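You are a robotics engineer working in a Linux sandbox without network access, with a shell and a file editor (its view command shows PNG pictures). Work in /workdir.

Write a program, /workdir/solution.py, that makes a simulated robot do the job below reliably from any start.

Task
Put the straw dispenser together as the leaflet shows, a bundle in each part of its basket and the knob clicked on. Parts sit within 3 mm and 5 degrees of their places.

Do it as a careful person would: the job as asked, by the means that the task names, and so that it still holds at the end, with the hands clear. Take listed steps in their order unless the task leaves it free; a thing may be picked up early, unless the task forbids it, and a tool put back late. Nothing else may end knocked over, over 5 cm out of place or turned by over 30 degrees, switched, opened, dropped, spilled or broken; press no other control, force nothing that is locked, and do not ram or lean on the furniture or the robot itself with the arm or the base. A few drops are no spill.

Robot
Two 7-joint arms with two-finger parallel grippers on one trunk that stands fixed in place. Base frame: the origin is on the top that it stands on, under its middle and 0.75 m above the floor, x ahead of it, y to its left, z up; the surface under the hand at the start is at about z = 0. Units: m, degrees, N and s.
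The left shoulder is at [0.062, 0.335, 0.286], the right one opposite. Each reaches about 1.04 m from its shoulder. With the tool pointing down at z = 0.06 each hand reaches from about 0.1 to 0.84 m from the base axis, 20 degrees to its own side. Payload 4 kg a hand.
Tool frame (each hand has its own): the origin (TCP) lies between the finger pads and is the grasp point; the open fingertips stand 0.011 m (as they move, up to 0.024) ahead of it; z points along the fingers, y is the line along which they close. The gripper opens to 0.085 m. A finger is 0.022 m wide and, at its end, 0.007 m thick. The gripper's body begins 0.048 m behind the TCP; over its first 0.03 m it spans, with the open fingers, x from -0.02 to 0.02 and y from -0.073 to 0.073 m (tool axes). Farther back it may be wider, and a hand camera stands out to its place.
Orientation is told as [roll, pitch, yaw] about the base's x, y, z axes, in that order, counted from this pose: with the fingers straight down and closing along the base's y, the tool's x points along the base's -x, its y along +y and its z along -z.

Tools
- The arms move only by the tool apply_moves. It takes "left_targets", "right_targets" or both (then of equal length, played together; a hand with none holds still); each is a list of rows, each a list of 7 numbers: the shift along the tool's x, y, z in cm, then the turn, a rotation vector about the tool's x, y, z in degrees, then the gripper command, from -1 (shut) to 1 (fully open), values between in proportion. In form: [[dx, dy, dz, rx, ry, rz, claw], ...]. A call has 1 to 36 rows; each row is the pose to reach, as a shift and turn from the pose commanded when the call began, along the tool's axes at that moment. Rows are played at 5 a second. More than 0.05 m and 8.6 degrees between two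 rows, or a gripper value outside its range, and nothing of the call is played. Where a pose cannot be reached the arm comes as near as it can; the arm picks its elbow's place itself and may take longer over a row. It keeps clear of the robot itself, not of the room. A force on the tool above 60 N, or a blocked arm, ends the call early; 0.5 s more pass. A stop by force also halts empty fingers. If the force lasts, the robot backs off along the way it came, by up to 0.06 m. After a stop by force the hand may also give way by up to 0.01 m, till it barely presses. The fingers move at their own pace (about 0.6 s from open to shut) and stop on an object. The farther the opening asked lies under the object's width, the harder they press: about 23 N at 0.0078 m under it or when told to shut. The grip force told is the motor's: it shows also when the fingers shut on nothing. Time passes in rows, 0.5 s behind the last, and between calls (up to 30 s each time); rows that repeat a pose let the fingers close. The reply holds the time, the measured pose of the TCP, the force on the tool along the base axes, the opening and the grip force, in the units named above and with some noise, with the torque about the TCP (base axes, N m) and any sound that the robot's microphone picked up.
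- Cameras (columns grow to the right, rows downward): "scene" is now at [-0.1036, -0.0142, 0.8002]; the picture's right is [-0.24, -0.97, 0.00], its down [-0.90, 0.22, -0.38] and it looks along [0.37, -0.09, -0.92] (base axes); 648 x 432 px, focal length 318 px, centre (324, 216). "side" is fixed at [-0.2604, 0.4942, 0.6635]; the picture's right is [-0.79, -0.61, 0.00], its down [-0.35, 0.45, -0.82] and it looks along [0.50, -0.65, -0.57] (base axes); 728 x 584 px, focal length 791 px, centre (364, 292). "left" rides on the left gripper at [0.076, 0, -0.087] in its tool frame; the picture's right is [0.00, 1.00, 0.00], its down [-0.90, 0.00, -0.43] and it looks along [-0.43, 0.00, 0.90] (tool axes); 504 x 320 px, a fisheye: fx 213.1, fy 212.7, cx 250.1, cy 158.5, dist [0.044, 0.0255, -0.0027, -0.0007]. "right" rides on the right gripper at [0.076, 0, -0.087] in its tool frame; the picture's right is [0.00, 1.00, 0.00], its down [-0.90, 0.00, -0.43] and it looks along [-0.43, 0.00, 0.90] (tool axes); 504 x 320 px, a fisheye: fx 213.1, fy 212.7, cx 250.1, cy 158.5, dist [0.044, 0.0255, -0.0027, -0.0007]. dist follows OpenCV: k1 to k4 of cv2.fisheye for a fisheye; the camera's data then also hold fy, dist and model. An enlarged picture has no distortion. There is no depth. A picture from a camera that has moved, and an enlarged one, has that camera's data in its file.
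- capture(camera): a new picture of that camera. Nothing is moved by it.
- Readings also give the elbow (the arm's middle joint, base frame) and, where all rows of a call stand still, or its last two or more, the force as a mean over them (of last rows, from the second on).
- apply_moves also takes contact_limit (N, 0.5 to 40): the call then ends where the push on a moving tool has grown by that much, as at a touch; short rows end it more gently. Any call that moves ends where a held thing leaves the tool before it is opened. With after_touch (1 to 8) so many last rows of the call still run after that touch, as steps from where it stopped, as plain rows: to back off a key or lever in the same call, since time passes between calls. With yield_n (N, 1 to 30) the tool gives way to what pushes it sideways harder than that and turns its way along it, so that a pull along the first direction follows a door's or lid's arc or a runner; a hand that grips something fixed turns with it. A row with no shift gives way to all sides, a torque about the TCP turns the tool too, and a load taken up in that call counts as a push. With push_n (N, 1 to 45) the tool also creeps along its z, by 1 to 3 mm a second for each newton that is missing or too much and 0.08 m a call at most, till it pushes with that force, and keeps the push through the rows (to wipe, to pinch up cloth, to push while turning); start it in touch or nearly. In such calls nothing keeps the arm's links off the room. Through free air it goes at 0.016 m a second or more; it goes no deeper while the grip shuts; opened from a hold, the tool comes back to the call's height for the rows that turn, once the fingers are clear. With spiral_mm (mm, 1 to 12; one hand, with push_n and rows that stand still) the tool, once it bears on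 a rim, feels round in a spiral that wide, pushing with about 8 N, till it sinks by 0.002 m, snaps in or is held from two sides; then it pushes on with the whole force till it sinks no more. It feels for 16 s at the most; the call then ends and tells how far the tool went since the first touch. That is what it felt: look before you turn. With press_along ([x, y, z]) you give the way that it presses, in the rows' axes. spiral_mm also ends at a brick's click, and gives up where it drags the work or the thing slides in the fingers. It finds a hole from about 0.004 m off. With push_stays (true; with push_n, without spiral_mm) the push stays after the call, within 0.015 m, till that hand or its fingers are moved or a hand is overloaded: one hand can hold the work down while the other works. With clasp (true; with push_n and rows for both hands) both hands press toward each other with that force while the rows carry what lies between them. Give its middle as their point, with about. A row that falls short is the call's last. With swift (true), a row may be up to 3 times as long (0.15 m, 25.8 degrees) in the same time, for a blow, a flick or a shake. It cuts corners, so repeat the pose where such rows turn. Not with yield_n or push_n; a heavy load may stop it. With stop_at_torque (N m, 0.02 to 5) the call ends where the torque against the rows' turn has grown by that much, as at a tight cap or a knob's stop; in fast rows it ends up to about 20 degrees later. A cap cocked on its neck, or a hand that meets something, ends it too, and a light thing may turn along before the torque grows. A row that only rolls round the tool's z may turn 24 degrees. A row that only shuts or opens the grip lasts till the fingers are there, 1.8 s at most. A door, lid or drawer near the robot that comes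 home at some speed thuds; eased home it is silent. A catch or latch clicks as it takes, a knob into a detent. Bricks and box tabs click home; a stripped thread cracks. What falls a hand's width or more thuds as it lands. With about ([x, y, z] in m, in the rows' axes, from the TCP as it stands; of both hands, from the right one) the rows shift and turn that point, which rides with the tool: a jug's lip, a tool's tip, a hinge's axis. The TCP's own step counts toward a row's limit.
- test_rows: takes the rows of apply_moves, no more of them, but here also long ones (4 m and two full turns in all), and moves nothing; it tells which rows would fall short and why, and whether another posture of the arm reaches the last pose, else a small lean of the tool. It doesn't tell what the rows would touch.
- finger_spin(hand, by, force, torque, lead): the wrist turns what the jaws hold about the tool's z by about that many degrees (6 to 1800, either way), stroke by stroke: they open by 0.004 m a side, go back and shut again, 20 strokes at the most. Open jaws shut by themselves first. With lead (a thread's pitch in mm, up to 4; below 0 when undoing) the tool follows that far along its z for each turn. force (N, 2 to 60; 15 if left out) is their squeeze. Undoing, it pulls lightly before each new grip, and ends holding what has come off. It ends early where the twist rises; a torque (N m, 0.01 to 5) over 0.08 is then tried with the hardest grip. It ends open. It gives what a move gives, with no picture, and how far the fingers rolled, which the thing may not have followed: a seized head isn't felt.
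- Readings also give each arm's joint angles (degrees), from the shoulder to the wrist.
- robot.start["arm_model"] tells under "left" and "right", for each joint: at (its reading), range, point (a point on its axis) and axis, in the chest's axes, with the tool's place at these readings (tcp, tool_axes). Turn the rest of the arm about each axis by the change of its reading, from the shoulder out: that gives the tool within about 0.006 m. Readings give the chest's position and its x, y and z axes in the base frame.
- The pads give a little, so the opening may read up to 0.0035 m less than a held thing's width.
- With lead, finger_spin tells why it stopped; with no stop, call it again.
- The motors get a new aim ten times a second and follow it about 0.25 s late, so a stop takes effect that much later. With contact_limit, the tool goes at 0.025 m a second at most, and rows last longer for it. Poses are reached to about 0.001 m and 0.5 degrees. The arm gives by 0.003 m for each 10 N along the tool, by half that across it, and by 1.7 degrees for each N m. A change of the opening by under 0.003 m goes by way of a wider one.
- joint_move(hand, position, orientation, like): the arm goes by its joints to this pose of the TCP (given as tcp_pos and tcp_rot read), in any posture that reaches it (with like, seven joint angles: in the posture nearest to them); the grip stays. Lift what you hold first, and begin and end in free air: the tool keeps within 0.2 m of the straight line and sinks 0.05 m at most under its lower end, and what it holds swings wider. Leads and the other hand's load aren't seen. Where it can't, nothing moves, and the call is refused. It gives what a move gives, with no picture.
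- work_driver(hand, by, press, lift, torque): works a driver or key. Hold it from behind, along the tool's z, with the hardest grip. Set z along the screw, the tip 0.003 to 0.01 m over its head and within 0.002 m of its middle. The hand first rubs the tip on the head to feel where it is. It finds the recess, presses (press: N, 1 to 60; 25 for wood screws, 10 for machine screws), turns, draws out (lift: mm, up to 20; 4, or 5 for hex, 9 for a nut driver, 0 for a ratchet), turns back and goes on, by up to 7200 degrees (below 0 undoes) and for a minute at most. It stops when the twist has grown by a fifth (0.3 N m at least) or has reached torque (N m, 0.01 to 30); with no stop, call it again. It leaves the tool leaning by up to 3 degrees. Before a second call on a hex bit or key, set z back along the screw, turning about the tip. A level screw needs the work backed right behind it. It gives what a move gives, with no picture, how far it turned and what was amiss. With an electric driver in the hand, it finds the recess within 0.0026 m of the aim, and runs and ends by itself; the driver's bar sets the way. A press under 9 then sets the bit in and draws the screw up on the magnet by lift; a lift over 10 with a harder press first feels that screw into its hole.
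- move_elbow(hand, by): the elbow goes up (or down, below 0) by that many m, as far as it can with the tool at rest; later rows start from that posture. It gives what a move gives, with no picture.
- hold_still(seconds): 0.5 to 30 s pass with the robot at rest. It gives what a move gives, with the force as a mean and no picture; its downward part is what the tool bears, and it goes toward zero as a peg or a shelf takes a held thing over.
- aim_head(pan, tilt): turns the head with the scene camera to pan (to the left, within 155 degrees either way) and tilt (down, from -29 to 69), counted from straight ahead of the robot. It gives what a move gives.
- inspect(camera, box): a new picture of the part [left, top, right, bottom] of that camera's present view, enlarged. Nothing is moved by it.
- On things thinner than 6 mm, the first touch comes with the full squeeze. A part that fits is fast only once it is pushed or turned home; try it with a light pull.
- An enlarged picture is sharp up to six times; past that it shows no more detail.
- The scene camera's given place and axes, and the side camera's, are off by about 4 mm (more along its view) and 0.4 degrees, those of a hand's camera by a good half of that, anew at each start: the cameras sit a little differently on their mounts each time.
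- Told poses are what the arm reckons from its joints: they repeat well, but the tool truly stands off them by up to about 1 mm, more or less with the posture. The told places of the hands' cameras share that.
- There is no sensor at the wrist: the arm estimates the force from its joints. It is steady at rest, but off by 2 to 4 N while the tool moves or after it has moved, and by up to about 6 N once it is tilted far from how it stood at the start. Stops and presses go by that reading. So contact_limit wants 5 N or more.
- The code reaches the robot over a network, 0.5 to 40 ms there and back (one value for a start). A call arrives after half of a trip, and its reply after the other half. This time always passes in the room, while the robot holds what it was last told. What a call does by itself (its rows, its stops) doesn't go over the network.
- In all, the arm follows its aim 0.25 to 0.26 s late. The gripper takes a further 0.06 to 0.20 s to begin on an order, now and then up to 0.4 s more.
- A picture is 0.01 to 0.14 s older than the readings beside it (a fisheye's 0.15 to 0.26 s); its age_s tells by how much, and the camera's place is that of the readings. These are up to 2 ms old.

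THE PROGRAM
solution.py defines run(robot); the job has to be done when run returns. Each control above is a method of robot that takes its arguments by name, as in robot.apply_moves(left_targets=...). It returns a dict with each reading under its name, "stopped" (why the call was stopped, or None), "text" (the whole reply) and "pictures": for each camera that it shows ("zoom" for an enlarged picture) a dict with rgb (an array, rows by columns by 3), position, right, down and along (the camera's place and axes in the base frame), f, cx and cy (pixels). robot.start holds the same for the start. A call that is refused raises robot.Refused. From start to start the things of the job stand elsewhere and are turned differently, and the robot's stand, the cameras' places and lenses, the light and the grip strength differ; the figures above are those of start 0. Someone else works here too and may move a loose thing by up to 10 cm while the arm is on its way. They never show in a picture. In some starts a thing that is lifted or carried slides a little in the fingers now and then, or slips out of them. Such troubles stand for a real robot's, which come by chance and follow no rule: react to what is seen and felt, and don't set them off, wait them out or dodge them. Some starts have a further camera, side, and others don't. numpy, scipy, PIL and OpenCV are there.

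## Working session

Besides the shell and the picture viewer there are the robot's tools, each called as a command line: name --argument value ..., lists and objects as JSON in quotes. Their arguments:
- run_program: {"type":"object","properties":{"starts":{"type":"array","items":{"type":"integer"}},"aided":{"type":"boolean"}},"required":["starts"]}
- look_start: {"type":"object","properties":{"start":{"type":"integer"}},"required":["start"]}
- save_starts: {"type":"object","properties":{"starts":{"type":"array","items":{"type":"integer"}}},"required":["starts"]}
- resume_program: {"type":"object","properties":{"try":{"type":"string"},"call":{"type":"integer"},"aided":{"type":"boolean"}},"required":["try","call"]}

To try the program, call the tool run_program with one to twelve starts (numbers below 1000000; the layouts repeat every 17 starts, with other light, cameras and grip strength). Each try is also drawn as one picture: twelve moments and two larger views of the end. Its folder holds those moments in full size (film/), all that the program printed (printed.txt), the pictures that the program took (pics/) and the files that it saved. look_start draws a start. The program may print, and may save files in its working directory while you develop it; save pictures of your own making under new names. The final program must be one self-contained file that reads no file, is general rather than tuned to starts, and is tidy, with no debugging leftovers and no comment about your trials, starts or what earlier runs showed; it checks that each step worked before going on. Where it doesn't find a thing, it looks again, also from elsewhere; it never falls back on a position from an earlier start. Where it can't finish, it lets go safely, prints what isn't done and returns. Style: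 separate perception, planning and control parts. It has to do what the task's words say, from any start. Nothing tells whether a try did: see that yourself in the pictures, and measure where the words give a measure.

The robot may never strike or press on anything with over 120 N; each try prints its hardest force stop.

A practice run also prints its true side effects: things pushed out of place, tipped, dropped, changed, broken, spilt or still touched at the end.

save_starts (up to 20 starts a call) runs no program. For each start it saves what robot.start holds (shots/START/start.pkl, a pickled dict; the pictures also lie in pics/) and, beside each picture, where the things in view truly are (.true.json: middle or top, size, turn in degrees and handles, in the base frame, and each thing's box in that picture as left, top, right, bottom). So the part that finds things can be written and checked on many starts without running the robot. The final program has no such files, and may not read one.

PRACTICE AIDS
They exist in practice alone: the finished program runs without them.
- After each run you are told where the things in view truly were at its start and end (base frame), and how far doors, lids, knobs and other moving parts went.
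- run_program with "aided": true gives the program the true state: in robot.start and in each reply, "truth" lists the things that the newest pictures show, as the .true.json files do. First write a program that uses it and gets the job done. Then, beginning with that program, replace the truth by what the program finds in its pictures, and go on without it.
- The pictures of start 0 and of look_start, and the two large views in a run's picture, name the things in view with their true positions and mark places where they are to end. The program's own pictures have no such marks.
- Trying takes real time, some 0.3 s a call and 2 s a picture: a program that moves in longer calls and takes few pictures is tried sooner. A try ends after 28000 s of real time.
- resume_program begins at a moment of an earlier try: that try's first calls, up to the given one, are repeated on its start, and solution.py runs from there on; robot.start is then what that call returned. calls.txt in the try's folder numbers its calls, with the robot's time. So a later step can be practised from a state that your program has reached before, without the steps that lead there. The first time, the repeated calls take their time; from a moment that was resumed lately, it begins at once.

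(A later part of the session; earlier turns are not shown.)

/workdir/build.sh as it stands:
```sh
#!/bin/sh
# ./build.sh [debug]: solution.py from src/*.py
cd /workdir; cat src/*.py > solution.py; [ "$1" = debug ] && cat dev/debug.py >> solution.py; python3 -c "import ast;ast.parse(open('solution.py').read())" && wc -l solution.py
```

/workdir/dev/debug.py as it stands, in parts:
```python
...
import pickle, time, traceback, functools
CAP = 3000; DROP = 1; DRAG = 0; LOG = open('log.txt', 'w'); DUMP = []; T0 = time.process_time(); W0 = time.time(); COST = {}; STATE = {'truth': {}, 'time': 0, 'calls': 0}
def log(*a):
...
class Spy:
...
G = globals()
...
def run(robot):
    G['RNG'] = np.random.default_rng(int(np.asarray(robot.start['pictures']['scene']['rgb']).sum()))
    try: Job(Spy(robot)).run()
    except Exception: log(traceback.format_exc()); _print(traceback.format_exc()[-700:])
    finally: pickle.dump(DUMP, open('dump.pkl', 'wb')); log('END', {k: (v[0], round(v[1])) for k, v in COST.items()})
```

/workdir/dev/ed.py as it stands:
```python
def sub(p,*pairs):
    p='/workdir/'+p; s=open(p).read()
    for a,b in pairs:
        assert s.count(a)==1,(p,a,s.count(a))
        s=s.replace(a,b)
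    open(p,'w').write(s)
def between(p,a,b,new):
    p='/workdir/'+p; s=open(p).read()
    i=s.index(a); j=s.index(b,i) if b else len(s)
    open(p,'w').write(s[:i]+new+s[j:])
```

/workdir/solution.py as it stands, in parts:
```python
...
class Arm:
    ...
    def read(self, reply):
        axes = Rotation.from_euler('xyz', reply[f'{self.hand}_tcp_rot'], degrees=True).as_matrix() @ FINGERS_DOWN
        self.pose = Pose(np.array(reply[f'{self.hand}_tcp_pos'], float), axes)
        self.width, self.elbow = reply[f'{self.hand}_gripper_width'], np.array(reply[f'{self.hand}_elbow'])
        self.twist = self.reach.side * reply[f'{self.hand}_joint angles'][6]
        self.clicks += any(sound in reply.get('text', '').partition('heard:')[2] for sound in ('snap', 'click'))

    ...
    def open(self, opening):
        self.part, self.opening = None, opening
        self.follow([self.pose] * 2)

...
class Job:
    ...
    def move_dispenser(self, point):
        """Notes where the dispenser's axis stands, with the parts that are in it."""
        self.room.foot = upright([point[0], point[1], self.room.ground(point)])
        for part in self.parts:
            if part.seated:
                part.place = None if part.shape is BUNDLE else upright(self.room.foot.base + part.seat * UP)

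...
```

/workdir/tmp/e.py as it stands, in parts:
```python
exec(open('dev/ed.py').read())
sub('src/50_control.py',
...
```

```bash
cd /workdir && cat src/40_plan.py
```

```text
# =====================================================================================================
# PLANNING
# =====================================================================================================

FINGERS_DOWN = np.diag([-1.0, 1.0, -1.0])
CRUISE = 0.19       # an empty hand travels at least this high, above all the parts
APPROACH = 0.06     # the straight way into a grasp and out of it
HOVER = 0.02        # a part is aimed from this far above where it first meets the dispenser
PAD_HALF = 0.011    # half a finger's width
STEEPEST_HAND = 66  # the greatest tilt of a hand near the counter

# In the dispenser: heights above the foot's underside, and how far from the axis a bundle stands.
BASKET_RIM, STRAW_TOP, LID_SEAT, JAR_TOP, ROD_TOP = 0.048, 0.117, 0.12, 0.126, 0.164
BUNDLE_RING = 0.013


@dataclass(eq=False)
class Part:
    name: str
    shape: Shape
    convincing: float   # the likeness that it has in close views, and other things have not
    tilts: tuple        # at which it may lie about, besides upright
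    width: float        # between the pads
    opening: float      # of the fingers round it
    tips: float         # height of the fingertips on it in a grip along its axis
    waist: tuple        # the heights between which it has that width
    crosswise: tuple    # heights at which it may be gripped aslant
    steepest: float     # the greatest slant of a grip in which it may be put in
    leans: tuple        # tilts at which it may be put down
    mouth: float        # height of its base where it first meets the dispenser
    seat: float         # height of its base when it is in place
    place: Place = None
    seated: bool = False
    left_at: np.ndarray = None      # where it last left the fingers
    cornered: bool = False          # whether the hand last met something on its way to it
    attempts: int = 0
    tried: list = field(default_factory=list)       # the plans that were tried on it


def parts_in_order():
    """The steps of the leaflet that follow the foot."""
    jar = Part('jar', JAR, convincing=0.36, tilts=(10, 78, 90, 102), width=0.056, opening=0.074, tips=0.092,
               waist=(0, 0.118), crosswise=(0.08, 0.065, 0.095, 0.04), steepest=0, leans=(0, 90),
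               mouth=0.022, seat=0.008)
    basket = Part('basket', BASKET, convincing=0.38, tilts=(11, 80, 95), width=0.006, opening=0.034, tips=0.124,
                  waist=(0.04, 0.15), crosswise=(0.12, 0.09, 0.065), steepest=0, leans=(0, 10, 95),
                  mouth=JAR_TOP, seat=0.012)
    bundles = [Part(f'bundle {number}', BUNDLE, convincing=0.36, tilts=(70, 90), width=0.0163, opening=0.028,
                    tips=0.091, waist=(0.003, 0.099), crosswise=(0.093, 0.08, 0.05), steepest=90, leans=(0, 90),
                    mouth=ROD_TOP, seat=0.015) for number in (1, 2, 3)]
    lid = Part('lid', LID, convincing=0.45, tilts=(12, 45, 90, 135, 168, 180), width=0.056, opening=0.074, tips=0.0075,
               waist=(0.006, 0.014), crosswise=(0.01,), steepest=0, leans=(0, 20, 60, 72, 170),
               mouth=ROD_TOP, seat=LID_SEAT)
    knob = Part('knob', KNOB, convincing=0.44, tilts=(90, 120, 180), width=0.024, opening=0.042, tips=0.004,
                waist=(0.004, 0.016), crosswise=(0.011,), steepest=90, leans=(0, 15, 90, 170),
                mouth=ROD_TOP, seat=0.152)
    return [jar, basket, *bundles, lid, knob]


def shifted(pose, shift):
    return Pose(pose.point + shift, pose.axes)


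def backed_off(pose, distance=APPROACH):
    return shifted(pose, -distance * pose.axes[:, 2])


def at_cruising_height(pose):
    return shifted(pose, max(CRUISE - pose.point[2], 0) * UP)


def over_ground(pose):
    return shifted(pose, 0.035 * UP)


def in_tool(tool, place):
    return Place((place.base - tool.point) @ tool.axes, place.axis @ tool.axes)


def in_room(tool, held):
    return Place(tool.point + tool.axes @ held.base, tool.axes @ held.axis)


def swing(a, b):
    """The least turn that takes one direction to another."""
    return turn(unit(np.cross(a, b)) * angle_between(a, b))


def spins(step):
    """Turns about the vertical, all round."""
    return turn(np.arange(0, 360, step)[:, None] * UP)


def cheapest_first(options, *further_costs):
    """Yields (total cost, option) in rising order, working the dear further costs out only where needed."""
    heap = [(cost, i, 0) for i, (cost, _) in enumerate(options) if np.isfinite(cost)]
    heapq.heapify(heap)
    while heap and np.isfinite(heap[0][0]):
        cost, i, done = heapq.heappop(heap)
        if done < len(further_costs):
            heapq.heappush(heap, (cost + further_costs[done](options[i][1]), i, done + 1))
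        else:
            yield cost, options[i][1]


# ---- The hand and the arm -------------------------------------------------------------------------------

def tips_ahead(opening):
    """How far the fingertips stand ahead of the TCP: they swing forward as they close."""
    return 0.024 - 0.0572 + np.sqrt(0.0572 ** 2 - (opening / 2 - 0.0055) ** 2)


def box_skin(low, high, step):
    points = grid(*(np.linspace(a, b, 2 + int((b - a) / step)) for a, b in zip(low, high)))
    return points[np.any(np.isclose(points, low) | np.isclose(points, high), axis=1)]


@lru_cache(maxsize=None)
def hand_skin(opening, with_pads=True):
    """Points on the hand, its camera and the wrist, in the tool frame."""
    gap, tip = opening / 2 / MM, tips_ahead(opening) / MM
    half = [box_skin((-20, 0, -95), (20, 30, -48), 8), box_skin((-20, 30, -95), (20, 65 + 0.19 * gap, -42), 9),
            box_skin((-13, gap + 8, -48), (13, gap + 30, tip - 40), 9)]
    if with_pads:
        half += [box_skin((-11, gap, tip - 38), (11, gap + 13.5, tip - 6), 6),
                 box_skin((-11, gap, tip - 6), (11, gap + 7, tip), 5)]
    mounts = [box_skin((38, -18, -115), (97, 18, -80), 10), box_skin((30, -45, -165), (75, 45, -135), 13),
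              box_skin((-58, -17, -122), (-33, 17, -83), 10)]
    wrist = [(38 if z > -135 else 46) * heading(azimuth) + z * UP
             for z in (-88, -105, -125, *range(-145, -380, -26)) for azimuth in range(0, 360, 20)]
    return np.concatenate([*half, np.concatenate(half) * [1, -1, 1], *mounts, wrist]) * MM


def laden_skin(part, held):
    return np.concatenate([hand_skin(part.width), part.shape.skin(held, 0.008)])


def swept(points, poses):
    return np.concatenate([pose.point + points @ pose.axes.T for pose in poses])


class Reach:
    """An arm with its elbow up. Twist is the tool's roll from where the camera points away from the shoulder."""
    UPPER, FORE, HAND = 0.4208, 0.3143, 0.3094

    def __init__(self, hand):
        self.side = 1 if hand == 'left' else -1     # the right arm is the left one's mirror image
        self.shoulder = np.array([0.062, 0.335 * self.side, 0.286])

    def links(self, point, along):
        span = point - self.HAND * along - self.shoulder
        length, way = np.linalg.norm(span), unit(span)
        out = np.clip((self.UPPER ** 2 - self.FORE ** 2 + length ** 2) / (2 * length), -self.UPPER, self.UPPER)
        upper = out * way + np.sqrt(self.UPPER ** 2 - out ** 2) * unit(UP - way[2] * way)
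        return upper, span - upper

    def pose(self, point, along, twist):
        y = unit(np.cross(along, self.links(point, along)[1]))
        return Pose(np.asarray(point, float), np.column_stack([np.cross(y, along), y, along]) @ turn(twist * UP))

    def twist(self, pose):
        roll = self.pose(pose.point, pose.axes[:, 2], 0).axes.T @ pose.axes
        return np.degrees(np.arctan2(roll[1, 0], roll[0, 0]))

    def joints(self, pose):
        """The joint angles for a pose with the fingers down."""
        upper, fore = map(unit, self.links(pose.point, pose.axes[:, 2]))
        azimuth, lean = np.degrees([np.arctan2(fore[1], fore[0]), np.arcsin(upper @ unit(fore * [1, 1, 0]))])
        return [-self.side * azimuth, lean, 0.0, angle_between(upper, fore), 0.0, angle_between(fore, pose.axes[:, 2]),
                self.side * self.twist(pose)]

    def strain(self, pose, most_twist=160, least_bend=24):
        """A cost that grows toward the arm's limits and is infinite beyond them. The wrist should bend the
        same way as the elbow or sideways: on the way to any other bend, the elbow swings far out."""
        upper, fore = self.links(pose.point, pose.axes[:, 2])
        length, bend = np.linalg.norm(upper + fore), angle_between(unit(fore), pose.axes[:, 2])
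        inward = unit(fore * (upper @ fore) - upper * (fore @ fore)) @ pose.axes[:, 2]
        margin = min((length - 0.255) / 0.05, (0.722 - length) / 0.04, (bend - least_bend) / 20, (113 - bend) / 10,
                     (np.hypot(*(upper + fore)[:2]) - 0.09) / 0.08, (inward + 0.25) / 0.3)
        twist = abs(self.twist(pose))
        return np.inf if margin < 0 or twist > most_twist else 0.3 * max(1 - margin, (twist - 90) / 50, 0) ** 2

    def glide(self, start, start_twist, goal, via=None, step=0.035):
        """Poses, a row apart, from one pose to another. The wrist turns the way that its limits allow."""
        via = (start.point + goal.point) / 2 if via is None else via
        twist = self.twist(goal)
        count = 1 + int(max(np.linalg.norm(goal.point - start.point) / step, abs(twist - start_twist) / 7.5))
        while count < 150:
            poses = [self.pose((1 - s) ** 2 * start.point + 2 * s * (1 - s) * via + s ** 2 * goal.point,
                               unit((1 - s) * start.axes[:, 2] + s * goal.axes[:, 2]),
                               (1 - s) * start_twist + s * twist)
                     for s in np.linspace(0, 1, count + 1)]
            excess = max(max(np.linalg.norm(b.point - a.point) / 1.2 / step, turn_between(a, b) / 7.8)
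                         for a, b in zip(poses, poses[1:]))
            if excess <= 1:
                return poses[1:]
            count = 1 + int(count * excess)
        return None


def turn_between(a, b):
    return np.degrees(np.arccos(np.clip((np.sum(a.axes * b.axes) - 1) / 2, -1, 1)))


def straight(start, goal, step):
    """Poses, a row apart, along a straight line, for moves that turn the tool little."""
    roll = Rotation.from_matrix(goal.axes @ start.axes.T).as_rotvec(degrees=True)
    count = 1 + int(max(np.linalg.norm(goal.point - start.point) / step, np.linalg.norm(roll) / 5))
    return [Pose(start.point + s * (goal.point - start.point), turn(s * roll) @ start.axes)
            for s in np.arange(1, count + 1) / count]


# ---- What stands in the way -------------------------------------------------------------------------------

def box(middle, half, axes=np.eye(3)):
    """The distance from a box, as a function of points."""
    def distance(points):
        x, y, z = (np.abs(points @ axis - np.dot(middle, axis)) - reach for axis, reach in zip(axes.T, half))
        outside = np.sqrt(np.maximum(x, 0) ** 2 + np.maximum(y, 0) ** 2 + np.maximum(z, 0) ** 2)
        return outside + np.minimum(np.maximum(np.maximum(x, y), z), 0)
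    return distance


MAST_FOOT = Shape([(0, 0, 0), (62, 0, 0), (62, 45, 0), (40, 45, 0), (40, 90, 0), (0, 90, 0)])
ROBOT_BODY = [partial(MAST_FOOT.distance, upright([0, 0, 0])), box([-0.0225, 0, 0.095], [0.0975, 0.026, 0.01]),
              box([-0.09, 0, 0.4], [0.02, 0.02, 0.32], turn([0, -16.7, 0])),
              *(box([0.05, y, 0.17], [0.055, 0.055, 0.17]) for y in (0.335, -0.335))]


class Room:
    """The counter with all that stands on it."""

    def __init__(self, parts):
        self.parts = parts
        self.foot = None
        self.furnish(None, None)
        self.set_clutter(np.zeros(level_grid(CLUTTER_STEP).shape[:2]))

    def furnish(self, board, leaflet):
        self.floors, self.blocks, self.fixtures = [lambda points: points[..., 2]], [], list(ROBOT_BODY)
        if board is not None:
            origin, axes = board * [1, 1, 0], turn(board[2] * UP)
            self.floors.append(box(origin, [*BOARD_HALF, BOARD_TOP], axes))
            self.blocks.append(box(origin + axes @ BLOCK_TOP * [1, 1, 0], [*BLOCK_HALF, BLOCK_TOP[2]], axes))
        if leaflet is not None:
            origin, axes = leaflet * [1, 1, 0], turn(leaflet[2] * UP)
            rise, behind = axes @ LEAFLET_RISE, axes @ np.cross([0, 1, 0], unit(LEAFLET_RISE))
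            half = [0.1, LEAFLET_HALF_WIDTH, np.linalg.norm(rise) / 2]
            self.fixtures.append(box(origin + rise / 2 + 0.1 * behind, half,
                                     np.column_stack([behind, axes[:, 1], unit(rise)])))
            self.fixtures.append(lambda points: origin[0] + rise[0] + 0.05 - points[..., 0])

    def set_clutter(self, heights):
        """Beyond the work area, clutter is taken to stand everywhere."""
        filled = np.arange(0.5, 22) * CLUTTER_STEP < np.pad(heights, 1, constant_values=CLUTTER_TOP)[..., None]
        outside, inside = (np.maximum(ndimage.distance_transform_edt(cells) - 0.5, 0) for cells in (~filled, filled))
        self.clutter_gaps = CLUTTER_STEP * (outside - inside)

    def clutter(self, points):
        cells = (points - [WORK_AREA[0][0], WORK_AREA[1][0], 0]) / CLUTTER_STEP + [1, 1, -0.5]
        return ndimage.map_coordinates(self.clutter_gaps, np.moveaxis(cells, -1, 0), order=1, mode='nearest')

    def solids(self, without=None):
        """The foot and the parts whose places are known, as (shape, place)."""
        known = [(part.shape, part.place) for part in self.parts if part is not without and part.place is not None]
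        return known if self.foot is None else [(FOOT, self.foot), *known]

    def taken(self, points, margin=3 * MM, with_block=True):
        """Which points lie in or just by a known thing."""
        return np.any([distance(points) < margin for distance in self.fixtures + with_block * self.blocks] +
                      [encloses(shape, place, points, margin) for shape, place in self.solids()], axis=0)

    def admits(self, shape, place):
        """Whether a part can be there at all: neither sunk in the counter nor inside a fixture."""
        middle = shape.middle(place)
        return middle[2] > shape.resting(place.axis, -0.01) and all(thing(middle) > 0 for thing in self.fixtures)

    def on_dispenser(self, part):
        return apart(part.shape.middle(part.place), self.foot.base) < 0.045

    def lost_by_dispenser(self, part):
        return part.left_at is not None and apart(part.left_at, self.foot.base) < 0.1

    def ground(self, point):
        """The height of the ground under a point: the counter's or the board's."""
        return BOARD_TOP * any(floor(point * [1, 1, 0]) < 0 for floor in self.floors[1:])

    def things(self, without):
        """For each thing of known shape above the ground, the distance from it as a function of points."""
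        return self.blocks + self.fixtures + [partial(shape.distance, place) for shape, place in self.solids(without)]

    def crowd(self, points, without):
        """The share of the points that lie in something."""
        distances = (*self.floors, *self.things(without), self.clutter)
< truncated lines 297-319 >
...r entry in spots if np.isfinite(entry[0])), key=lambda entry: entry[0])


# ---- Grasps, deliveries, viewpoints and routes ----------------------------------------------------------------

# A direct plan delivers into the dispenser, any other onto the counter, for a better grip from there.
Plan = namedtuple('Plan', 'hand place grip grasp direct delivery')
Stroke = namedtuple('Stroke', 'point axes shift')   # a pose, and the way that the tool goes on from there


class Planner:
    def __init__(self, room):
        self.room = room
        self.reach = {hand: Reach(hand) for hand in HANDS}

    def plans(self, part, seats, hand_out):
        """Ways to take a part up and deliver it, the best first. Those like one that was tried count as worse."""
        def fingertips(grasp):
            return backed_off(grasp, -0.018).point

        grips = list(self.grips(part))
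        spots = lru_cache(maxsize=None)(lambda: self.rests(part, seats))
        options = []
        for place in [part.place, flipped(BUNDLE, part.place)] if part.shape is BUNDLE else [part.place]:
            across = np.cross(UP, place.axis)
            y = unit(across) if np.linalg.norm(across) > 0.02 else np.array([0.0, 1.0, 0.0])
            frames = np.column_stack([np.cross(y, place.axis), y, place.axis]) @ spins(15)
            for (i, (cost, slant, grip)), axes in product(enumerate(grips), frames):
                grasp = Pose(place.base + axes @ grip.point, axes @ grip.axes)
                tilt = angle_between(grasp.axes[:, 2], -UP)
                if tilt < STEEPEST_HAND:
                    cost += 0.15 * (tilt / 45) ** 2 + (abs(grasp.axes[2, 1]) if slant else 0)
                    cost += 0.25 * sum(apart(fingertips(old.grasp), fingertips(grasp)) < 0.018 for old in part.tried)
                    for hand, direct in product(HANDS, (True, False) if slant <= part.steepest else (False,)):
                        tried = sum(old.hand == hand and turn_between(old.grasp, grasp) < 25 for old in part.tried)
                        options.append((cost + 0.1 * (hand != hand_out) + 0.7 * (not direct) + 0.4 * tried,
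                                        Plan(hand, place, i, grasp, direct, None)))

        @lru_cache(maxsize=None)
        def delivery(hand, i, direct):
            held = in_tool(grips[i][2], upright([0, 0, 0]))
            haste = 1 + sum(not plan.direct for plan in part.tried)
            ways = (self.insertions(hand, part, held, seats) if direct else
                    self.set_downs(hand, part, held, spots(), haste=haste))
            return next(ways, (np.inf, None))

        for _, plan in cheapest_first(options, lambda plan: self.strain(plan.hand, plan.grasp),
                                      lambda plan: self.grasp_cost(part, plan.grasp),
                                      lambda plan: delivery(plan.hand, plan.grip, plan.direct)[0]):
            yield plan._replace(delivery=delivery(plan.hand, plan.grip, plan.direct)[1])

    def strain(self, hand, pose):
        return self.reach[hand].strain(pose) + self.reach[hand].strain(backed_off(pose))

    @staticmethod
    def grips(part):
        """Tool poses on a part that stands at the origin, as (cost, slant from its axis, pose).
        Those from which the camera would see a bundle end-on count as worse."""
        ahead = tips_ahead(part.width)
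        yield 0.0, 0, Pose((part.tips + ahead) * UP, FINGERS_DOWN)
        waist = np.linspace(*part.waist, 50)[:, None] * UP
        for slant, side, (rank, height) in product(range(15, 180, 15), (1, -1), enumerate(part.crosswise)):
            axes = turn([0, side * slant, 0]) @ FINGERS_DOWN
            for depth in np.array([-4, -1, 2, 5, 9, 14]) * MM:
                grip = Pose(height * UP + (depth - ahead) * axes[:, 2], axes)
                x, _, z = ((waist - grip.point) @ axes).T
                bite = np.minimum(PAD_HALF - np.abs(x), ahead - z).max()    # how far inside the pads' border it lies
                gap = part.shape.distance(upright([0, 0, 0]), swept(hand_skin(part.width, False), [grip])).min()
                if bite > 3 * MM and gap > 4 * MM:
                    cost = 0.15 * (min(slant, 60) / 45) ** 2 + 0.05 * rank + 0.18 * PAD_HALF / bite - 5 * depth
                    sight = unit(grip.point + axes @ CAMERA_ON_TOOL - part.shape.height / 2 * UP)
                    yield cost + 0.15 * (part.shape is BUNDLE and sight[2] > 0.95), slant, grip

    def grasp_cost(self, part, grasp):
        way_in = [backed_off(grasp, share * APPROACH) for share in (0, 0.33, 0.67, 1)]
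        points = [swept(hand_skin(part.opening), way_in), swept(hand_skin(part.width), [grasp])]
        if not self.room.on_dispenser(part):
            points.append(part.shape.skin(part.place, 0.01) - APPROACH * grasp.axes[:, 2])
        return self.room.cost(np.concatenate(points), without=part)

    def strokes(self, hand, part):
        """Ways to draw a part out of a corner with shut fingers pressed on its top, the best first.
        A part that rolls goes half as far as the fingers, and must stay under them."""
        skin, near = part.shape.skin(part.place, 4 * MM), np.arange(-0.1, 0.1, 4 * MM)
        bottom, height = skin[:, 2].min(), skin[:, 2].max()
        top = skin[skin[:, 2] > height - 3 * MM].mean(axis=0) * [1, 1, 0] + (height + tips_ahead(0.0)) * UP
        around = grid(top[0] + near, top[1] + near, [max(bottom, 0) + 4 * MM])
        around = around[part.shape.distance(part.place, around) < 0.025]
        options = []
        for azimuth in range(0, 360, 15):
            way = heading(azimuth)
            crowd = sum(self.room.crowd(around + far * way, part) for far in (0.01, 0.025, 0.05))
            cost = 3 * crowd + 0.5 * abs(way @ part.place.axis)
            for spin, lead in product((0, 180), np.array([4, 0, -3, -6]) * MM):
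                axes = turn((azimuth + spin) * UP) @ FINGERS_DOWN
                options.append((cost - 40 * lead, Stroke(top - lead * way, axes, 2 * (PAD_HALF - MM + lead) * way)))

        def crowding(stroke):
            poses = [backed_off(stroke), stroke, shifted(stroke, stroke.shift)]
            return 0.1 * self.room.cost(swept(hand_skin(0.0), poses), part)

        return cheapest_first(options, partial(self.strain, hand), crowding)

    def insertions(self, hand, part, held, seats, now=None):
        """Tool poses that put a held part on one of the seats, as (cost, pose), the best first."""
        options = []
        for seat, spin in product(seats, range(0, 360, 15)):
            axes = turn(spin * UP) @ swing(FINGERS_DOWN @ held.axis, UP) @ FINGERS_DOWN
            radial = abs(axes[:, 1] @ unit((seat - self.room.foot.base) * [1, 1, 0]))     # a finger would be by the rod
            cost = np.inf if radial > (0.3 if axes[2, 2] < -0.6 else 0.55) else radial
            pose = self.release_pose(part, held, seat, axes)
            if part.shape is BUNDLE:    # it should be between the dividers when it is let go
                cost += 40 * max(in_room(pose, held).base[2] - self.room.foot.base[2] - BASKET_RIM + 3 * MM, 0)
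            cost += self.reach[hand].strain(pose) + self.reach[hand].strain(self.hover_pose(part, held, pose))
            options.append((cost + self.wrist_turn(hand, now, pose), pose))

        def crowding(pose):
            return 0.3 * self.room.cost(swept(hand_skin(part.opening), [pose, backed_off(pose, 0.03)]), part)

        return cheapest_first(options, crowding)

    def release_pose(self, part, held, seat, axes):
        """Where the hand lets go: with the part on its seat or, for a bundle, with the fingers just over the jar."""
        pose = Pose(seat - axes @ held.base, axes)
        if part.shape is not BUNDLE:
            return pose
        x, y, z = (swept(hand_skin(part.width), [pose]) - self.room.foot.base).T
        return shifted(pose, (JAR_TOP + 2.5 * MM - z[np.hypot(x, y) < JAR.radius + 6 * MM].min()) * UP)

    def hover_pose(self, part, held, pose, above=HOVER):
        return shifted(pose, (self.room.foot.base[2] + part.mouth + above - in_room(pose, held).base[2]) * UP)

    def wrist_turn(self, hand, now, pose):
        return 0.0 if now is None else abs(self.reach[hand].twist(pose) - self.reach[hand].twist(now)) / 1500

    def rests(self, part, seats):
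        """Open spots from which a hand that reaches the dispenser can take the part along its axis."""
        height = part.tips + tips_ahead(part.width)
        held = in_tool(Pose(height * UP, FINGERS_DOWN), upright([0, 0, 0]))
        able = [self.reach[hand] for hand in HANDS if next(self.insertions(hand, part, held, seats), None)]
        spots = [(cost + min((reach.strain(reach.pose(spot + height * UP, -UP, 0)) for reach in able), default=0), spot)
                 for cost, spot in self.room.open_spots(part)]
        spread = []
        for cost, spot in sorted(spots, key=lambda entry: entry[0]):
            if np.isfinite(cost) and all(apart(spot, other) > 0.05 for _, other in spread):
                spread.append((cost, spot))
        return spread[:20]

    def righting_cost(self, part, place):
        """How hard it would be to take a lying part aslant, in order to stand it up."""
        if place.axis[2] > 0.5:
            return 0.0
        top = unit(place.axis * [1, 1, 0])
        along, y = -unit(0.7 * top + UP), np.cross(top, UP)
        pose = Pose(part.shape.middle(place) - 0.03 * along, np.column_stack([np.cross(y, along), y, along]))
        cost = min(self.strain(hand, pose) for hand in HANDS)
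        return min(1.0, cost if cost > 1 else cost + self.room.cost(swept(hand_skin(part.opening), [pose]), part))

    def set_downs(self, hand, part, held, spots, now=None, haste=1):
        """Tool poses that put a held part down on one of the spots, the more upright the more haste there is."""
        options = []
        slant = angle_between(held.axis, -UP)
        for lean in (lean for lean in part.leans if -20 < slant - lean < STEEPEST_HAND):
            top = turn(lean * unit(np.cross(held.axis, -UP))) @ held.axis
            axes = swing(FINGERS_DOWN @ top, UP) @ FINGERS_DOWN
            point = part.shape.resting(axes @ held.axis, 0) * UP - axes @ part.shape.middle(held)
            if point[2] + (hand_skin(part.width) @ axes[2]).min() > MM:
                options += [(cost + haste * (lean / 100 + (lean / 90) ** 2), Pose(spot + spin @ point, spin @ axes))
                            for (cost, spot), spin in product(spots, spins(30))]

        def crowding(pose):
            points = [swept(hand_skin(part.width), [pose]), swept(hand_skin(part.opening), [pose, backed_off(pose)])]
            return self.room.cost(np.concatenate(points), part)

        return cheapest_first(options, lambda pose: self.strain(hand, pose) + self.wrist_turn(hand, now, pose),
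                              crowding, lambda pose: 3 * self.righting_cost(part, in_room(pose, held)))

    def viewpoint(self, hand, now, target, slopes, skin, carried=None):
        """A pose from which the hand's camera sees the target, from above or from one of the slopes aside.
        With a load, the hand may lean in order to see past it."""
        options, blocked_rays = [], unit(skin[skin[:, 2] > 0] - CAMERA_ON_TOOL)
        leans = (0,) if carried is None else (0, -22, 22)
        for slope, spin, lean, height in product(slopes, range(0, 360, 20), leans, np.arange(CRUISE, 0.37, 0.025)):
            axes = turn(spin * UP) @ turn([lean, 0, 0]) @ FINGERS_DOWN
            rise = height - CAMERA_ON_TOOL[2] - target[2]
            right, down, depth = CAMERA_AXES_ON_TOOL @ (-(slope + UP) @ axes)
            if rise > 0.14 and abs(right) < 0.65 * depth and -0.53 * depth < down < 0.05 * depth:
                pose = Pose(target + rise * (slope + UP) - axes @ CAMERA_ON_TOOL, axes)
                hidden = np.max(blocked_rays @ unit(-(slope + UP) @ axes)) > np.cos(0.032 / rise)
                options.append((2 * height + 0.5 * apart(pose.point, now.point) + 2 * hidden + abs(lean) / 60, pose))

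        def further_cost(pose):
            cost = self.reach[hand].strain(pose) + 2 * self.wrist_turn(hand, now, pose)
            return cost + self.room.cost(swept(skin, [pose]), carried, comfort=0.03) if np.isfinite(cost) else cost

        return cheapest_first(options, further_cost)

    def route(self, hand, start, twist, goal, skin, carried=None):
        """Rows from one pose to another. A small load, which would bounce far, is kept low for most of the way."""
        reach, back = self.reach[hand], start.point - goal.point
        if carried is not None and carried.shape.height < 0.05 and back[2] < -0.05:
            for short in np.arange(0.1, np.hypot(*back[:2]) - 0.03, 0.02):
                gate = shifted(goal, short * unit(back * [1, 1, 0]) + back[2] * UP)
                if reach.strain(gate) + self.room.cost(swept(skin, [gate]), carried, comfort=0.03) < 0.4:
                    legs = (self.hop(hand, start, twist, gate, skin, carried),
                            self.hop(hand, gate, reach.twist(gate), goal, skin, carried))
                    if all(legs):
                        return legs[0] + legs[1]
        return self.hop(hand, start, twist, goal, skin, carried)

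    def hop(self, hand, start, twist, goal, skin, carried):
        """Rows from one pose to another: up, across at the lowest free height, and down. A load goes
        across at the height of the higher end, if the arm reaches that far."""
        reach, (low, high) = self.reach[hand], sorted((start.point[2], goal.point[2]))
        floor, climb_cost = (max(low, CRUISE), 2) if carried is None else (high, 6)
        sides = [None, *(np.array([x, (start.point[1] + goal.point[1]) / 2, 0]) for x in (0.2, 0.36, 0.5))]
        heights = [*np.arange(floor, 0.46, 0.025), *np.arange(floor - 0.025, max(low, CRUISE), -0.025)]
        options = [(max(climb_cost * (height - floor), 15 * (floor - height)) + 0.1 * (side is not None),
                    (height, side)) for height, side in product(heights, sides)]
        routes = {}

        def further_cost(option):
            height, side = option
            ends = [shifted(pose, max(height - pose.point[2], 0) * UP) for pose in (start, goal)]
            via = None if side is None else side + max(end.point[2] for end in ends) * UP
            across = reach.glide(ends[0], twist + (reach.twist(ends[0]) - twist + 180) % 360 - 180, ends[1], via)
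            raised = [ends[0]] if height > start.point[2] else []
            if across is None or any(np.isinf(reach.strain(pose, 200, 12)) for pose in raised + across):
                return np.inf
            routes[id(option)] = straight(start, ends[0], 0.025) + across + straight(ends[1], goal, 0.025)
            return self.room.cost(swept(skin, [ends[0], *across]), carried, comfort=0.03)

        return next((routes[id(option)] for _, option in cheapest_first(options, further_cost)), None)
```

```bash
cd /workdir && sed -i 's/^CAP = 3000; DROP = 1/CAP = 2400; DROP = 0/' dev/debug.py && ./build.sh debug && grep -n "" runs/029_start5112/calls.txt | sed -n '255,400p' | awk '{printf "%s %s %s; ", $1, $2, $4}' | sed 's/[0-9]*://g'
```

```text
2120 solution.py
255 402.8 test_rows; 256 404.8 apply_moves; 257 404.8 inspect; 258 406.8 test_rows; 259 409.1 apply_moves; 260 413.7 apply_moves; 261 415.0 apply_moves; 262 415.9 apply_moves; 263 416.9 apply_moves; 264 417.8 apply_moves; 265 417.8 inspect; 266 418.9 apply_moves; 267 422.2 apply_moves; 268 423.2 apply_moves; 269 424.5 apply_moves; 270 426.4 apply_moves; 271 426.4 inspect; 272 427.1 test_rows; 273 429.0 apply_moves; 274 431.4 apply_moves; 275 431.4 inspect; 276 431.6 inspect; 277 433.0 apply_moves; 278 437.5 apply_moves; 279 439.7 apply_moves; 280 440.8 apply_moves; 281 442.6 apply_moves; 282 442.7 test_rows; 283 444.4 apply_moves; 284 444.5 inspect; 285 444.6 test_rows; 286 446.3 apply_moves; 287 446.3 inspect; 288 447.1 test_rows; 289 448.6 apply_moves; 290 448.7 inspect; 291 448.9 test_rows; 292 451.1 apply_moves; 293 451.1 inspect; 294 451.3 test_rows; 295 453.4 apply_moves; 296 453.4 inspect; 297 454.7 test_rows; 298 456.8 apply_moves; 299 459.3 apply_moves; 300 459.4 inspect; 301 459.4 test_rows; 302 462.0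 apply_moves; 303 462.0 inspect; 304 469.0 test_rows; 305 471.8 apply_moves; 306 474.7 apply_moves; 307 479.2 apply_moves; 308 481.3 apply_moves; 309 482.3 apply_moves; 310 483.2 apply_moves; 311 484.1 apply_moves; 312 484.2 inspect; 313 485.3 apply_moves; 314 488.6 apply_moves; 315 489.6 apply_moves; 316 490.5 apply_moves; 317 491.4 apply_moves; 318 492.9 apply_moves; 319 494.7 apply_moves; 320 494.7 inspect; 321 496.3 test_rows; 322 499.3 apply_moves; 323 500.5 apply_moves; 324 502.2 apply_moves; 325 508.0 joint_move; 326 509.0 hold_still; 327 509.1 capture; 328 509.1 inspect; 329 509.1 inspect; 330 509.2 inspect; 331 509.2 inspect; 332 511.9 apply_moves; 333 515.1 apply_moves; 334 515.1 inspect; 335 517.3 apply_moves; 336 519.8 apply_moves; 337 519.8 inspect; 338 522.0 apply_moves; 339 524.5 apply_moves; 340 524.5 inspect; 341 527.4 joint_move; 342 529.7 apply_moves; 343 532.4 apply_moves; 344 532.5 inspect; 345 534.6 apply_moves; 346 537.1 apply_moves; 347 537.2 inspect; 348 539.4 apply_moves; 349 542.0 apply_moves; 350 542.0 inspect; 351 546.5 test_rows; 352 549.0 apply_moves; 353 549.1 inspect; 354 549.2 test_rows; 355 551.4 apply_moves; 356 551.4 inspect; 357 559.3 test_rows; 358 562.6 apply_moves; 359 566.0 apply_moves; 360 570.5 apply_moves; 361 573.0 apply_moves; 362 574.0 apply_moves; 363 574.9 apply_moves; 364 574.9 inspect; 365 576.1 apply_moves; 366 579.4 apply_moves; 367 580.3 apply_moves; 368 581.9 apply_moves; 369 583.8 apply_moves; 370 584.3 test_rows; 371 587.3 apply_moves; 372 589.0 move_elbow; 373 592.6 apply_moves; 374 594.2 move_elbow; 375 594.3 inspect; 376 596.2 apply_moves; 377 598.7 apply_moves; 378 599.8 apply_moves; 379 601.5 apply_moves; 380 601.6 test_rows; 381 605.2 apply_moves; 382 605.2 inspect; 383 605.4 test_rows; 384 607.5 apply_moves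; 385 607.5 inspect; 386 608.8 test_rows; 387 612.3 apply_moves; 388 612.3 inspect; 389 612.4 test_rows; 390 615.0 apply_moves; 391 615.0 inspect; 392 618.2 test_rows; 393 618.3 test_rows; 394 621.5 apply_moves; 395 621.5 inspect; 396 623.7 apply_moves; 397 626.2 apply_moves; 398 630.8 apply_moves; 399 632.5 apply_moves; 400 633.4 apply_moves; 
```

save_starts --starts '[5112]'

```text
shots/5112: start.pkl, pics/000_scene.true.json, pics/000_right.true.json, pics/000_left.true.json, pics/000_side.true.json
```

```bash
cd /workdir; ls dev; sed -n 295,322p src/40_plan.py; cat src/00_head.py
```

```text
base.py
collect.py
debug.py
e0.py
ed.py
k0.py
kin.py
load.py
show.sh
unused.py
        """The share of the points that lie in something."""
        distances = (*self.floors, *self.things(without), self.clutter)
        return np.any([distance(points) < 0 for distance in distances], axis=0).mean()

    def cost(self, points, without=None, comfort=0.02):
        """Grows as the points near things and is infinite where they touch one. Clutter, whose shape is
        only roughly known, never forbids; the ground, which is known best, may be neared the most."""
        gaps = [4 * floor(points).min() for floor in self.floors]
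        gaps += [thing(points).min() for thing in self.things(without)]
        if min(gaps) < 0.5 * MM:
            return np.inf
        gaps = np.array([*gaps, self.clutter(points).min()])
        return float(np.sum(np.maximum(1 - gaps / comfort, 0) ** 2))

    def open_spots(self, without):
        """Places on level ground with room round them, as (cost, point), the nearer the foot the cheaper."""
        ring = np.array([radius * heading(azimuth) for radius in (0.02, 0.045) for azimuth in range(0, 360, 30)])
        spots = []
        for spot in grid(np.arange(0.12, 0.42, 0.03), np.arange(-0.3, 0.34, 0.03), [0.0]):
            levels = {self.ground(point) for point in spot + ring}
            if len(levels) == 1:
                spot = spot + levels.pop() * UP
                around = np.concatenate([spot + ring + level * UP for level in (0.01, 0.04, 0.09)])
                spots.append((self.cost(around, without, comfort=0.03) + 0.5 * apart(spot, self.foot.base), spot))
        return sorted((entry for entry in spots if np.isfinite(entry[0])), key=lambda entry: entry[0])


# ---- Grasps, deliveries, viewpoints and routes ----------------------------------------------------------------
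"""Puts the straw dispenser together: jar into foot, basket into jar, three bundles, lid, knob.

The file has four parts. PERCEPTION fits models of the parts to the edges in pictures and maps what
else stands about. PLANNING picks hands, grasps and free paths. CONTROL drives the arms and cameras.
THE JOB strings these together, checks each step and repeats it where it did not work.
Lengths are in metres and angles in degrees, unless a name says otherwise.
"""
import copy
import heapq
from collections import namedtuple
from contextlib import suppress
from dataclasses import dataclass, field
from functools import cached_property, lru_cache, partial
from itertools import dropwhile, groupby, islice, product

import cv2
import numpy as np
from scipy import ndimage
from scipy.optimize import least_squares
from scipy.spatial.transform import Rotation

MM = 0.001
UP = np.array([0.0, 0.0, 1.0])
HANDS = ('left', 'right')

Place = namedtuple('Place', 'base axis')    # of a part: the middle of its underside, and its own "up"
Pose = namedtuple('Pose', 'point axes')     # of a tool: the TCP, and its x, y and z as columns


def unit(v):
    return v / np.maximum(np.linalg.norm(v, axis=-1, keepdims=True), 1e-12)


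def turn(rotation_vector):
    return Rotation.from_rotvec(rotation_vector, degrees=True).as_matrix()


def angle_between(a, b):
    return np.degrees(np.arccos(np.clip(np.dot(a, b), -1.0, 1.0)))


def heading(azimuth, tilt=90.0):
    """The unit vector that leans by tilt from the vertical toward the azimuth."""
    a, t = np.radians([azimuth, tilt])
    return np.array([np.sin(t) * np.cos(a), np.sin(t) * np.sin(a), np.cos(t)])


def axes_around(axis):
    """Right-handed axes, as columns, of which the last is the given one."""
    x = unit(np.cross([0.0, 1.0, 0.0] if abs(axis[1]) < 0.9 else [1.0, 0.0, 0.0], axis))
    return np.column_stack([x, np.cross(axis, x), axis])


def grid(*ranges):
    return np.stack(np.meshgrid(*ranges, indexing='ij'), axis=-1).reshape(-1, len(ranges))


def apart(a, b):
    """The distance between two points as seen from above."""
    return float(np.hypot(a[0] - b[0], a[1] - b[1]))
```

```bash
cd /workdir && python3 - <<'E'
exec(open('dev/ed.py').read())
sub('dev/debug.py',
("CAP = 2400; DROP = 0;", "RESUME = dict(start=5112, seated=6, foot=[0.207, -0.071, 0], left_at=[0.2, 0.0, 0.2], attempts=1)\nCAP = 1100; DROP = 0;"),
("""    G['RNG'] = np.random.default_rng(int(np.asarray(robot.start['pictures']['scene']['rgb']).sum()))
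    try: Job(Spy(robot)).run()
""",
"""    spy = Spy(robot)
    if RESUME:
        first = pickle.load(open('/workdir/shots/%d/start.pkl' % RESUME['start'], 'rb')); spy.__dict__['start'] = {**first, **robot.start, 'pictures': first['pictures']}
    G['RNG'] = np.random.default_rng(int(np.asarray(spy.start['pictures']['scene']['rgb']).sum()))
    try:
        job = Job(spy)
        if RESUME:
            for part in job.parts[:RESUME['seated']]: part.seated = True
            job.move_dispenser(np.array(RESUME['foot'], float)); part = job.parts[RESUME['seated']]; part.left_at = np.array(RESUME['left_at']); part.attempts = RESUME['attempts']
        job.run()
"""))
E
./build.sh debug; tail -16 solution.py
```

```text
2129 solution.py
    if DRAG and part.shape.skin(part.place)[:, 2].max() < 0.075 and part.name not in FORCED and (part.left_at is not None or RNG.uniform() < 0.3):
        FORCED.add(part.name); part.cornered = True
Job.examine = examine
def run(robot):
    spy = Spy(robot)
    if RESUME:
        first = pickle.load(open('/workdir/shots/%d/start.pkl' % RESUME['start'], 'rb')); spy.__dict__['start'] = {**first, **robot.start, 'pictures': first['pictures']}
    G['RNG'] = np.random.default_rng(int(np.asarray(spy.start['pictures']['scene']['rgb']).sum()))
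    try:
        job = Job(spy)
        if RESUME:
            for part in job.parts[:RESUME['seated']]: part.seated = True
            job.move_dispenser(np.array(RESUME['foot'], float)); part = job.parts[RESUME['seated']]; part.left_at = np.array(RESUME['left_at']); part.attempts = RESUME['attempts']
        job.run()
    except Exception: log(traceback.format_exc()); _print(traceback.format_exc()[-700:])
    finally: pickle.dump(DUMP, open('dump.pkl', 'wb')); log('END', {k: (v[0], round(v[1])) for k, v in COST.items()})
```

resume_program --try "029_start5112" --call 325 --aided true

```text
start 5112: the program ran to its end; ended at 1104 s after 351 calls; force stops 0; side effects: none; picture: runs/031_start5112/film.png
truly, at the start (base frame, m): dispenser foot middle [0.207, -0.071, 0.011], turned 176.0 degrees; clear straw jar middle [0.334, -0.091, 0.059], turned -25.0 degrees; lift basket middle [0.071, 0.086, 0.076], turned -128.0 degrees; straw bundle middle [0.376, 0.262, 0.059], turned -93.0 degrees; straw bundle middle [0.374, 0.21, 0.059], turned -93.0 degrees; straw bundle middle [0.371, 0.158, 0.059], turned -93.0 degrees; domed lid middle [0.373, 0.042, 0.019], turned 6.0 degrees; lift knob middle [0.205, 0.058, 0.013], turned 26.0 degrees; straw dispenser leaflet middle [0.541, 0.033, 0.133], turned -88.0 degrees; standing paper napkin middle [0.349, -0.34, 0.09], its own corners [[0.348, -0.308, 0.04], [0.353, -0.372, 0.04], [0.355, -0.382, 0.138], [0.342, -0.298, 0.138]], 8% lying open; salt shaker middle [0.57, -0.3, 0.044], turned -90.0 degrees; full napkin box middle [0.35, -0.34, 0.035], turned -82.0 degrees; napkin box base middle [0.489, 0.404, 0.007], turned -98.0 degrees; boxed napkin stack middle [0.35, -0.34, 0.022];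 full napkin box base middle [0.35, -0.34, 0.007], turned -82.0 degrees; straw board middle [0.324, 0.164, 0.02], turned -93.0 degrees
truly, at the end (base frame, m): dispenser foot middle [0.207, -0.071, 0.011], turned 176.0 degrees; clear straw jar middle [0.207, -0.072, 0.067], turned -40.0 degrees; lift basket middle [0.207, -0.072, 0.088], turned -162.0 degrees; straw bundle middle [0.199, -0.08, 0.066], turned -149.0 degrees; straw bundle middle [0.22, -0.075, 0.066], turned -145.0 degrees; straw bundle middle [0.203, -0.059, 0.066], turned -55.0 degrees; domed lid middle [0.208, -0.071, 0.131], turned 24.0 degrees; lift knob middle [0.13, -0.306, 0.012], turned 169.0 degrees; standing paper napkin middle [0.349, -0.34, 0.09], its own corners [[0.348, -0.308, 0.04], [0.353, -0.372, 0.04], [0.355, -0.382, 0.138], [0.342, -0.298, 0.138]], 8% lying open; napkin wrapper middle [0.288, 0.638, 0.019]; open paper napkin middle [0.34, -0.58, 0.001], its own corners [[0.243, -0.468, 0.0], [0.228, -0.677, 0.0], [0.437, -0.692, 0.0], [0.452, -0.483, 0.0]], 100% lying open; spray bottle trigger middle [0.602, -0.695, 0.225], turned to -0.0 degrees (shut 0.0, open 20.0); napkin stack middle [0.285, 0.646, 0.017]; full napkin box middle [0.35, -0.34, 0.035], turned -82.0 degrees
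truly, parts that move: spray bottle trigger turns from 0 (shut) to 20 (open) degrees: -0 at the start, -0 to -0 on the way, -0 at the end
knob: the fingers closed to 0 mm, which is not its width.
knob: the knob slipped out of the fingers.
knob: no hand can take it where it is.
knob: no hand can take it where it is.
knob: no hand can take it where it is.
Traceback (most recent call last):
  File "solution.py", line 2127, in run
    job.run()
    ~~~~~~~^^
  File "solution.py", line 1566, in run
    self.complete(part)
    ~~~~~~~~~~~~~^^^^^^
  File "solution.py", line 1580, in complete
    self.survey()
    ~~~~~~~~~~~^^
  File "solution.py", line 1665, in survey
    self.robot.hold_still(seconds=0.5)
    ~~~~~~~~~~~~~~~~~~~~~^^^^^^^^^^^^^
  File "solution.py", line 2046, in call
    if STATE['time'] > CAP: raise RuntimeError('debug cap')
                            ^^^^^^^^^^^^^^^^^^^^^^^^^^^^^^^
RuntimeError: debug cap
```

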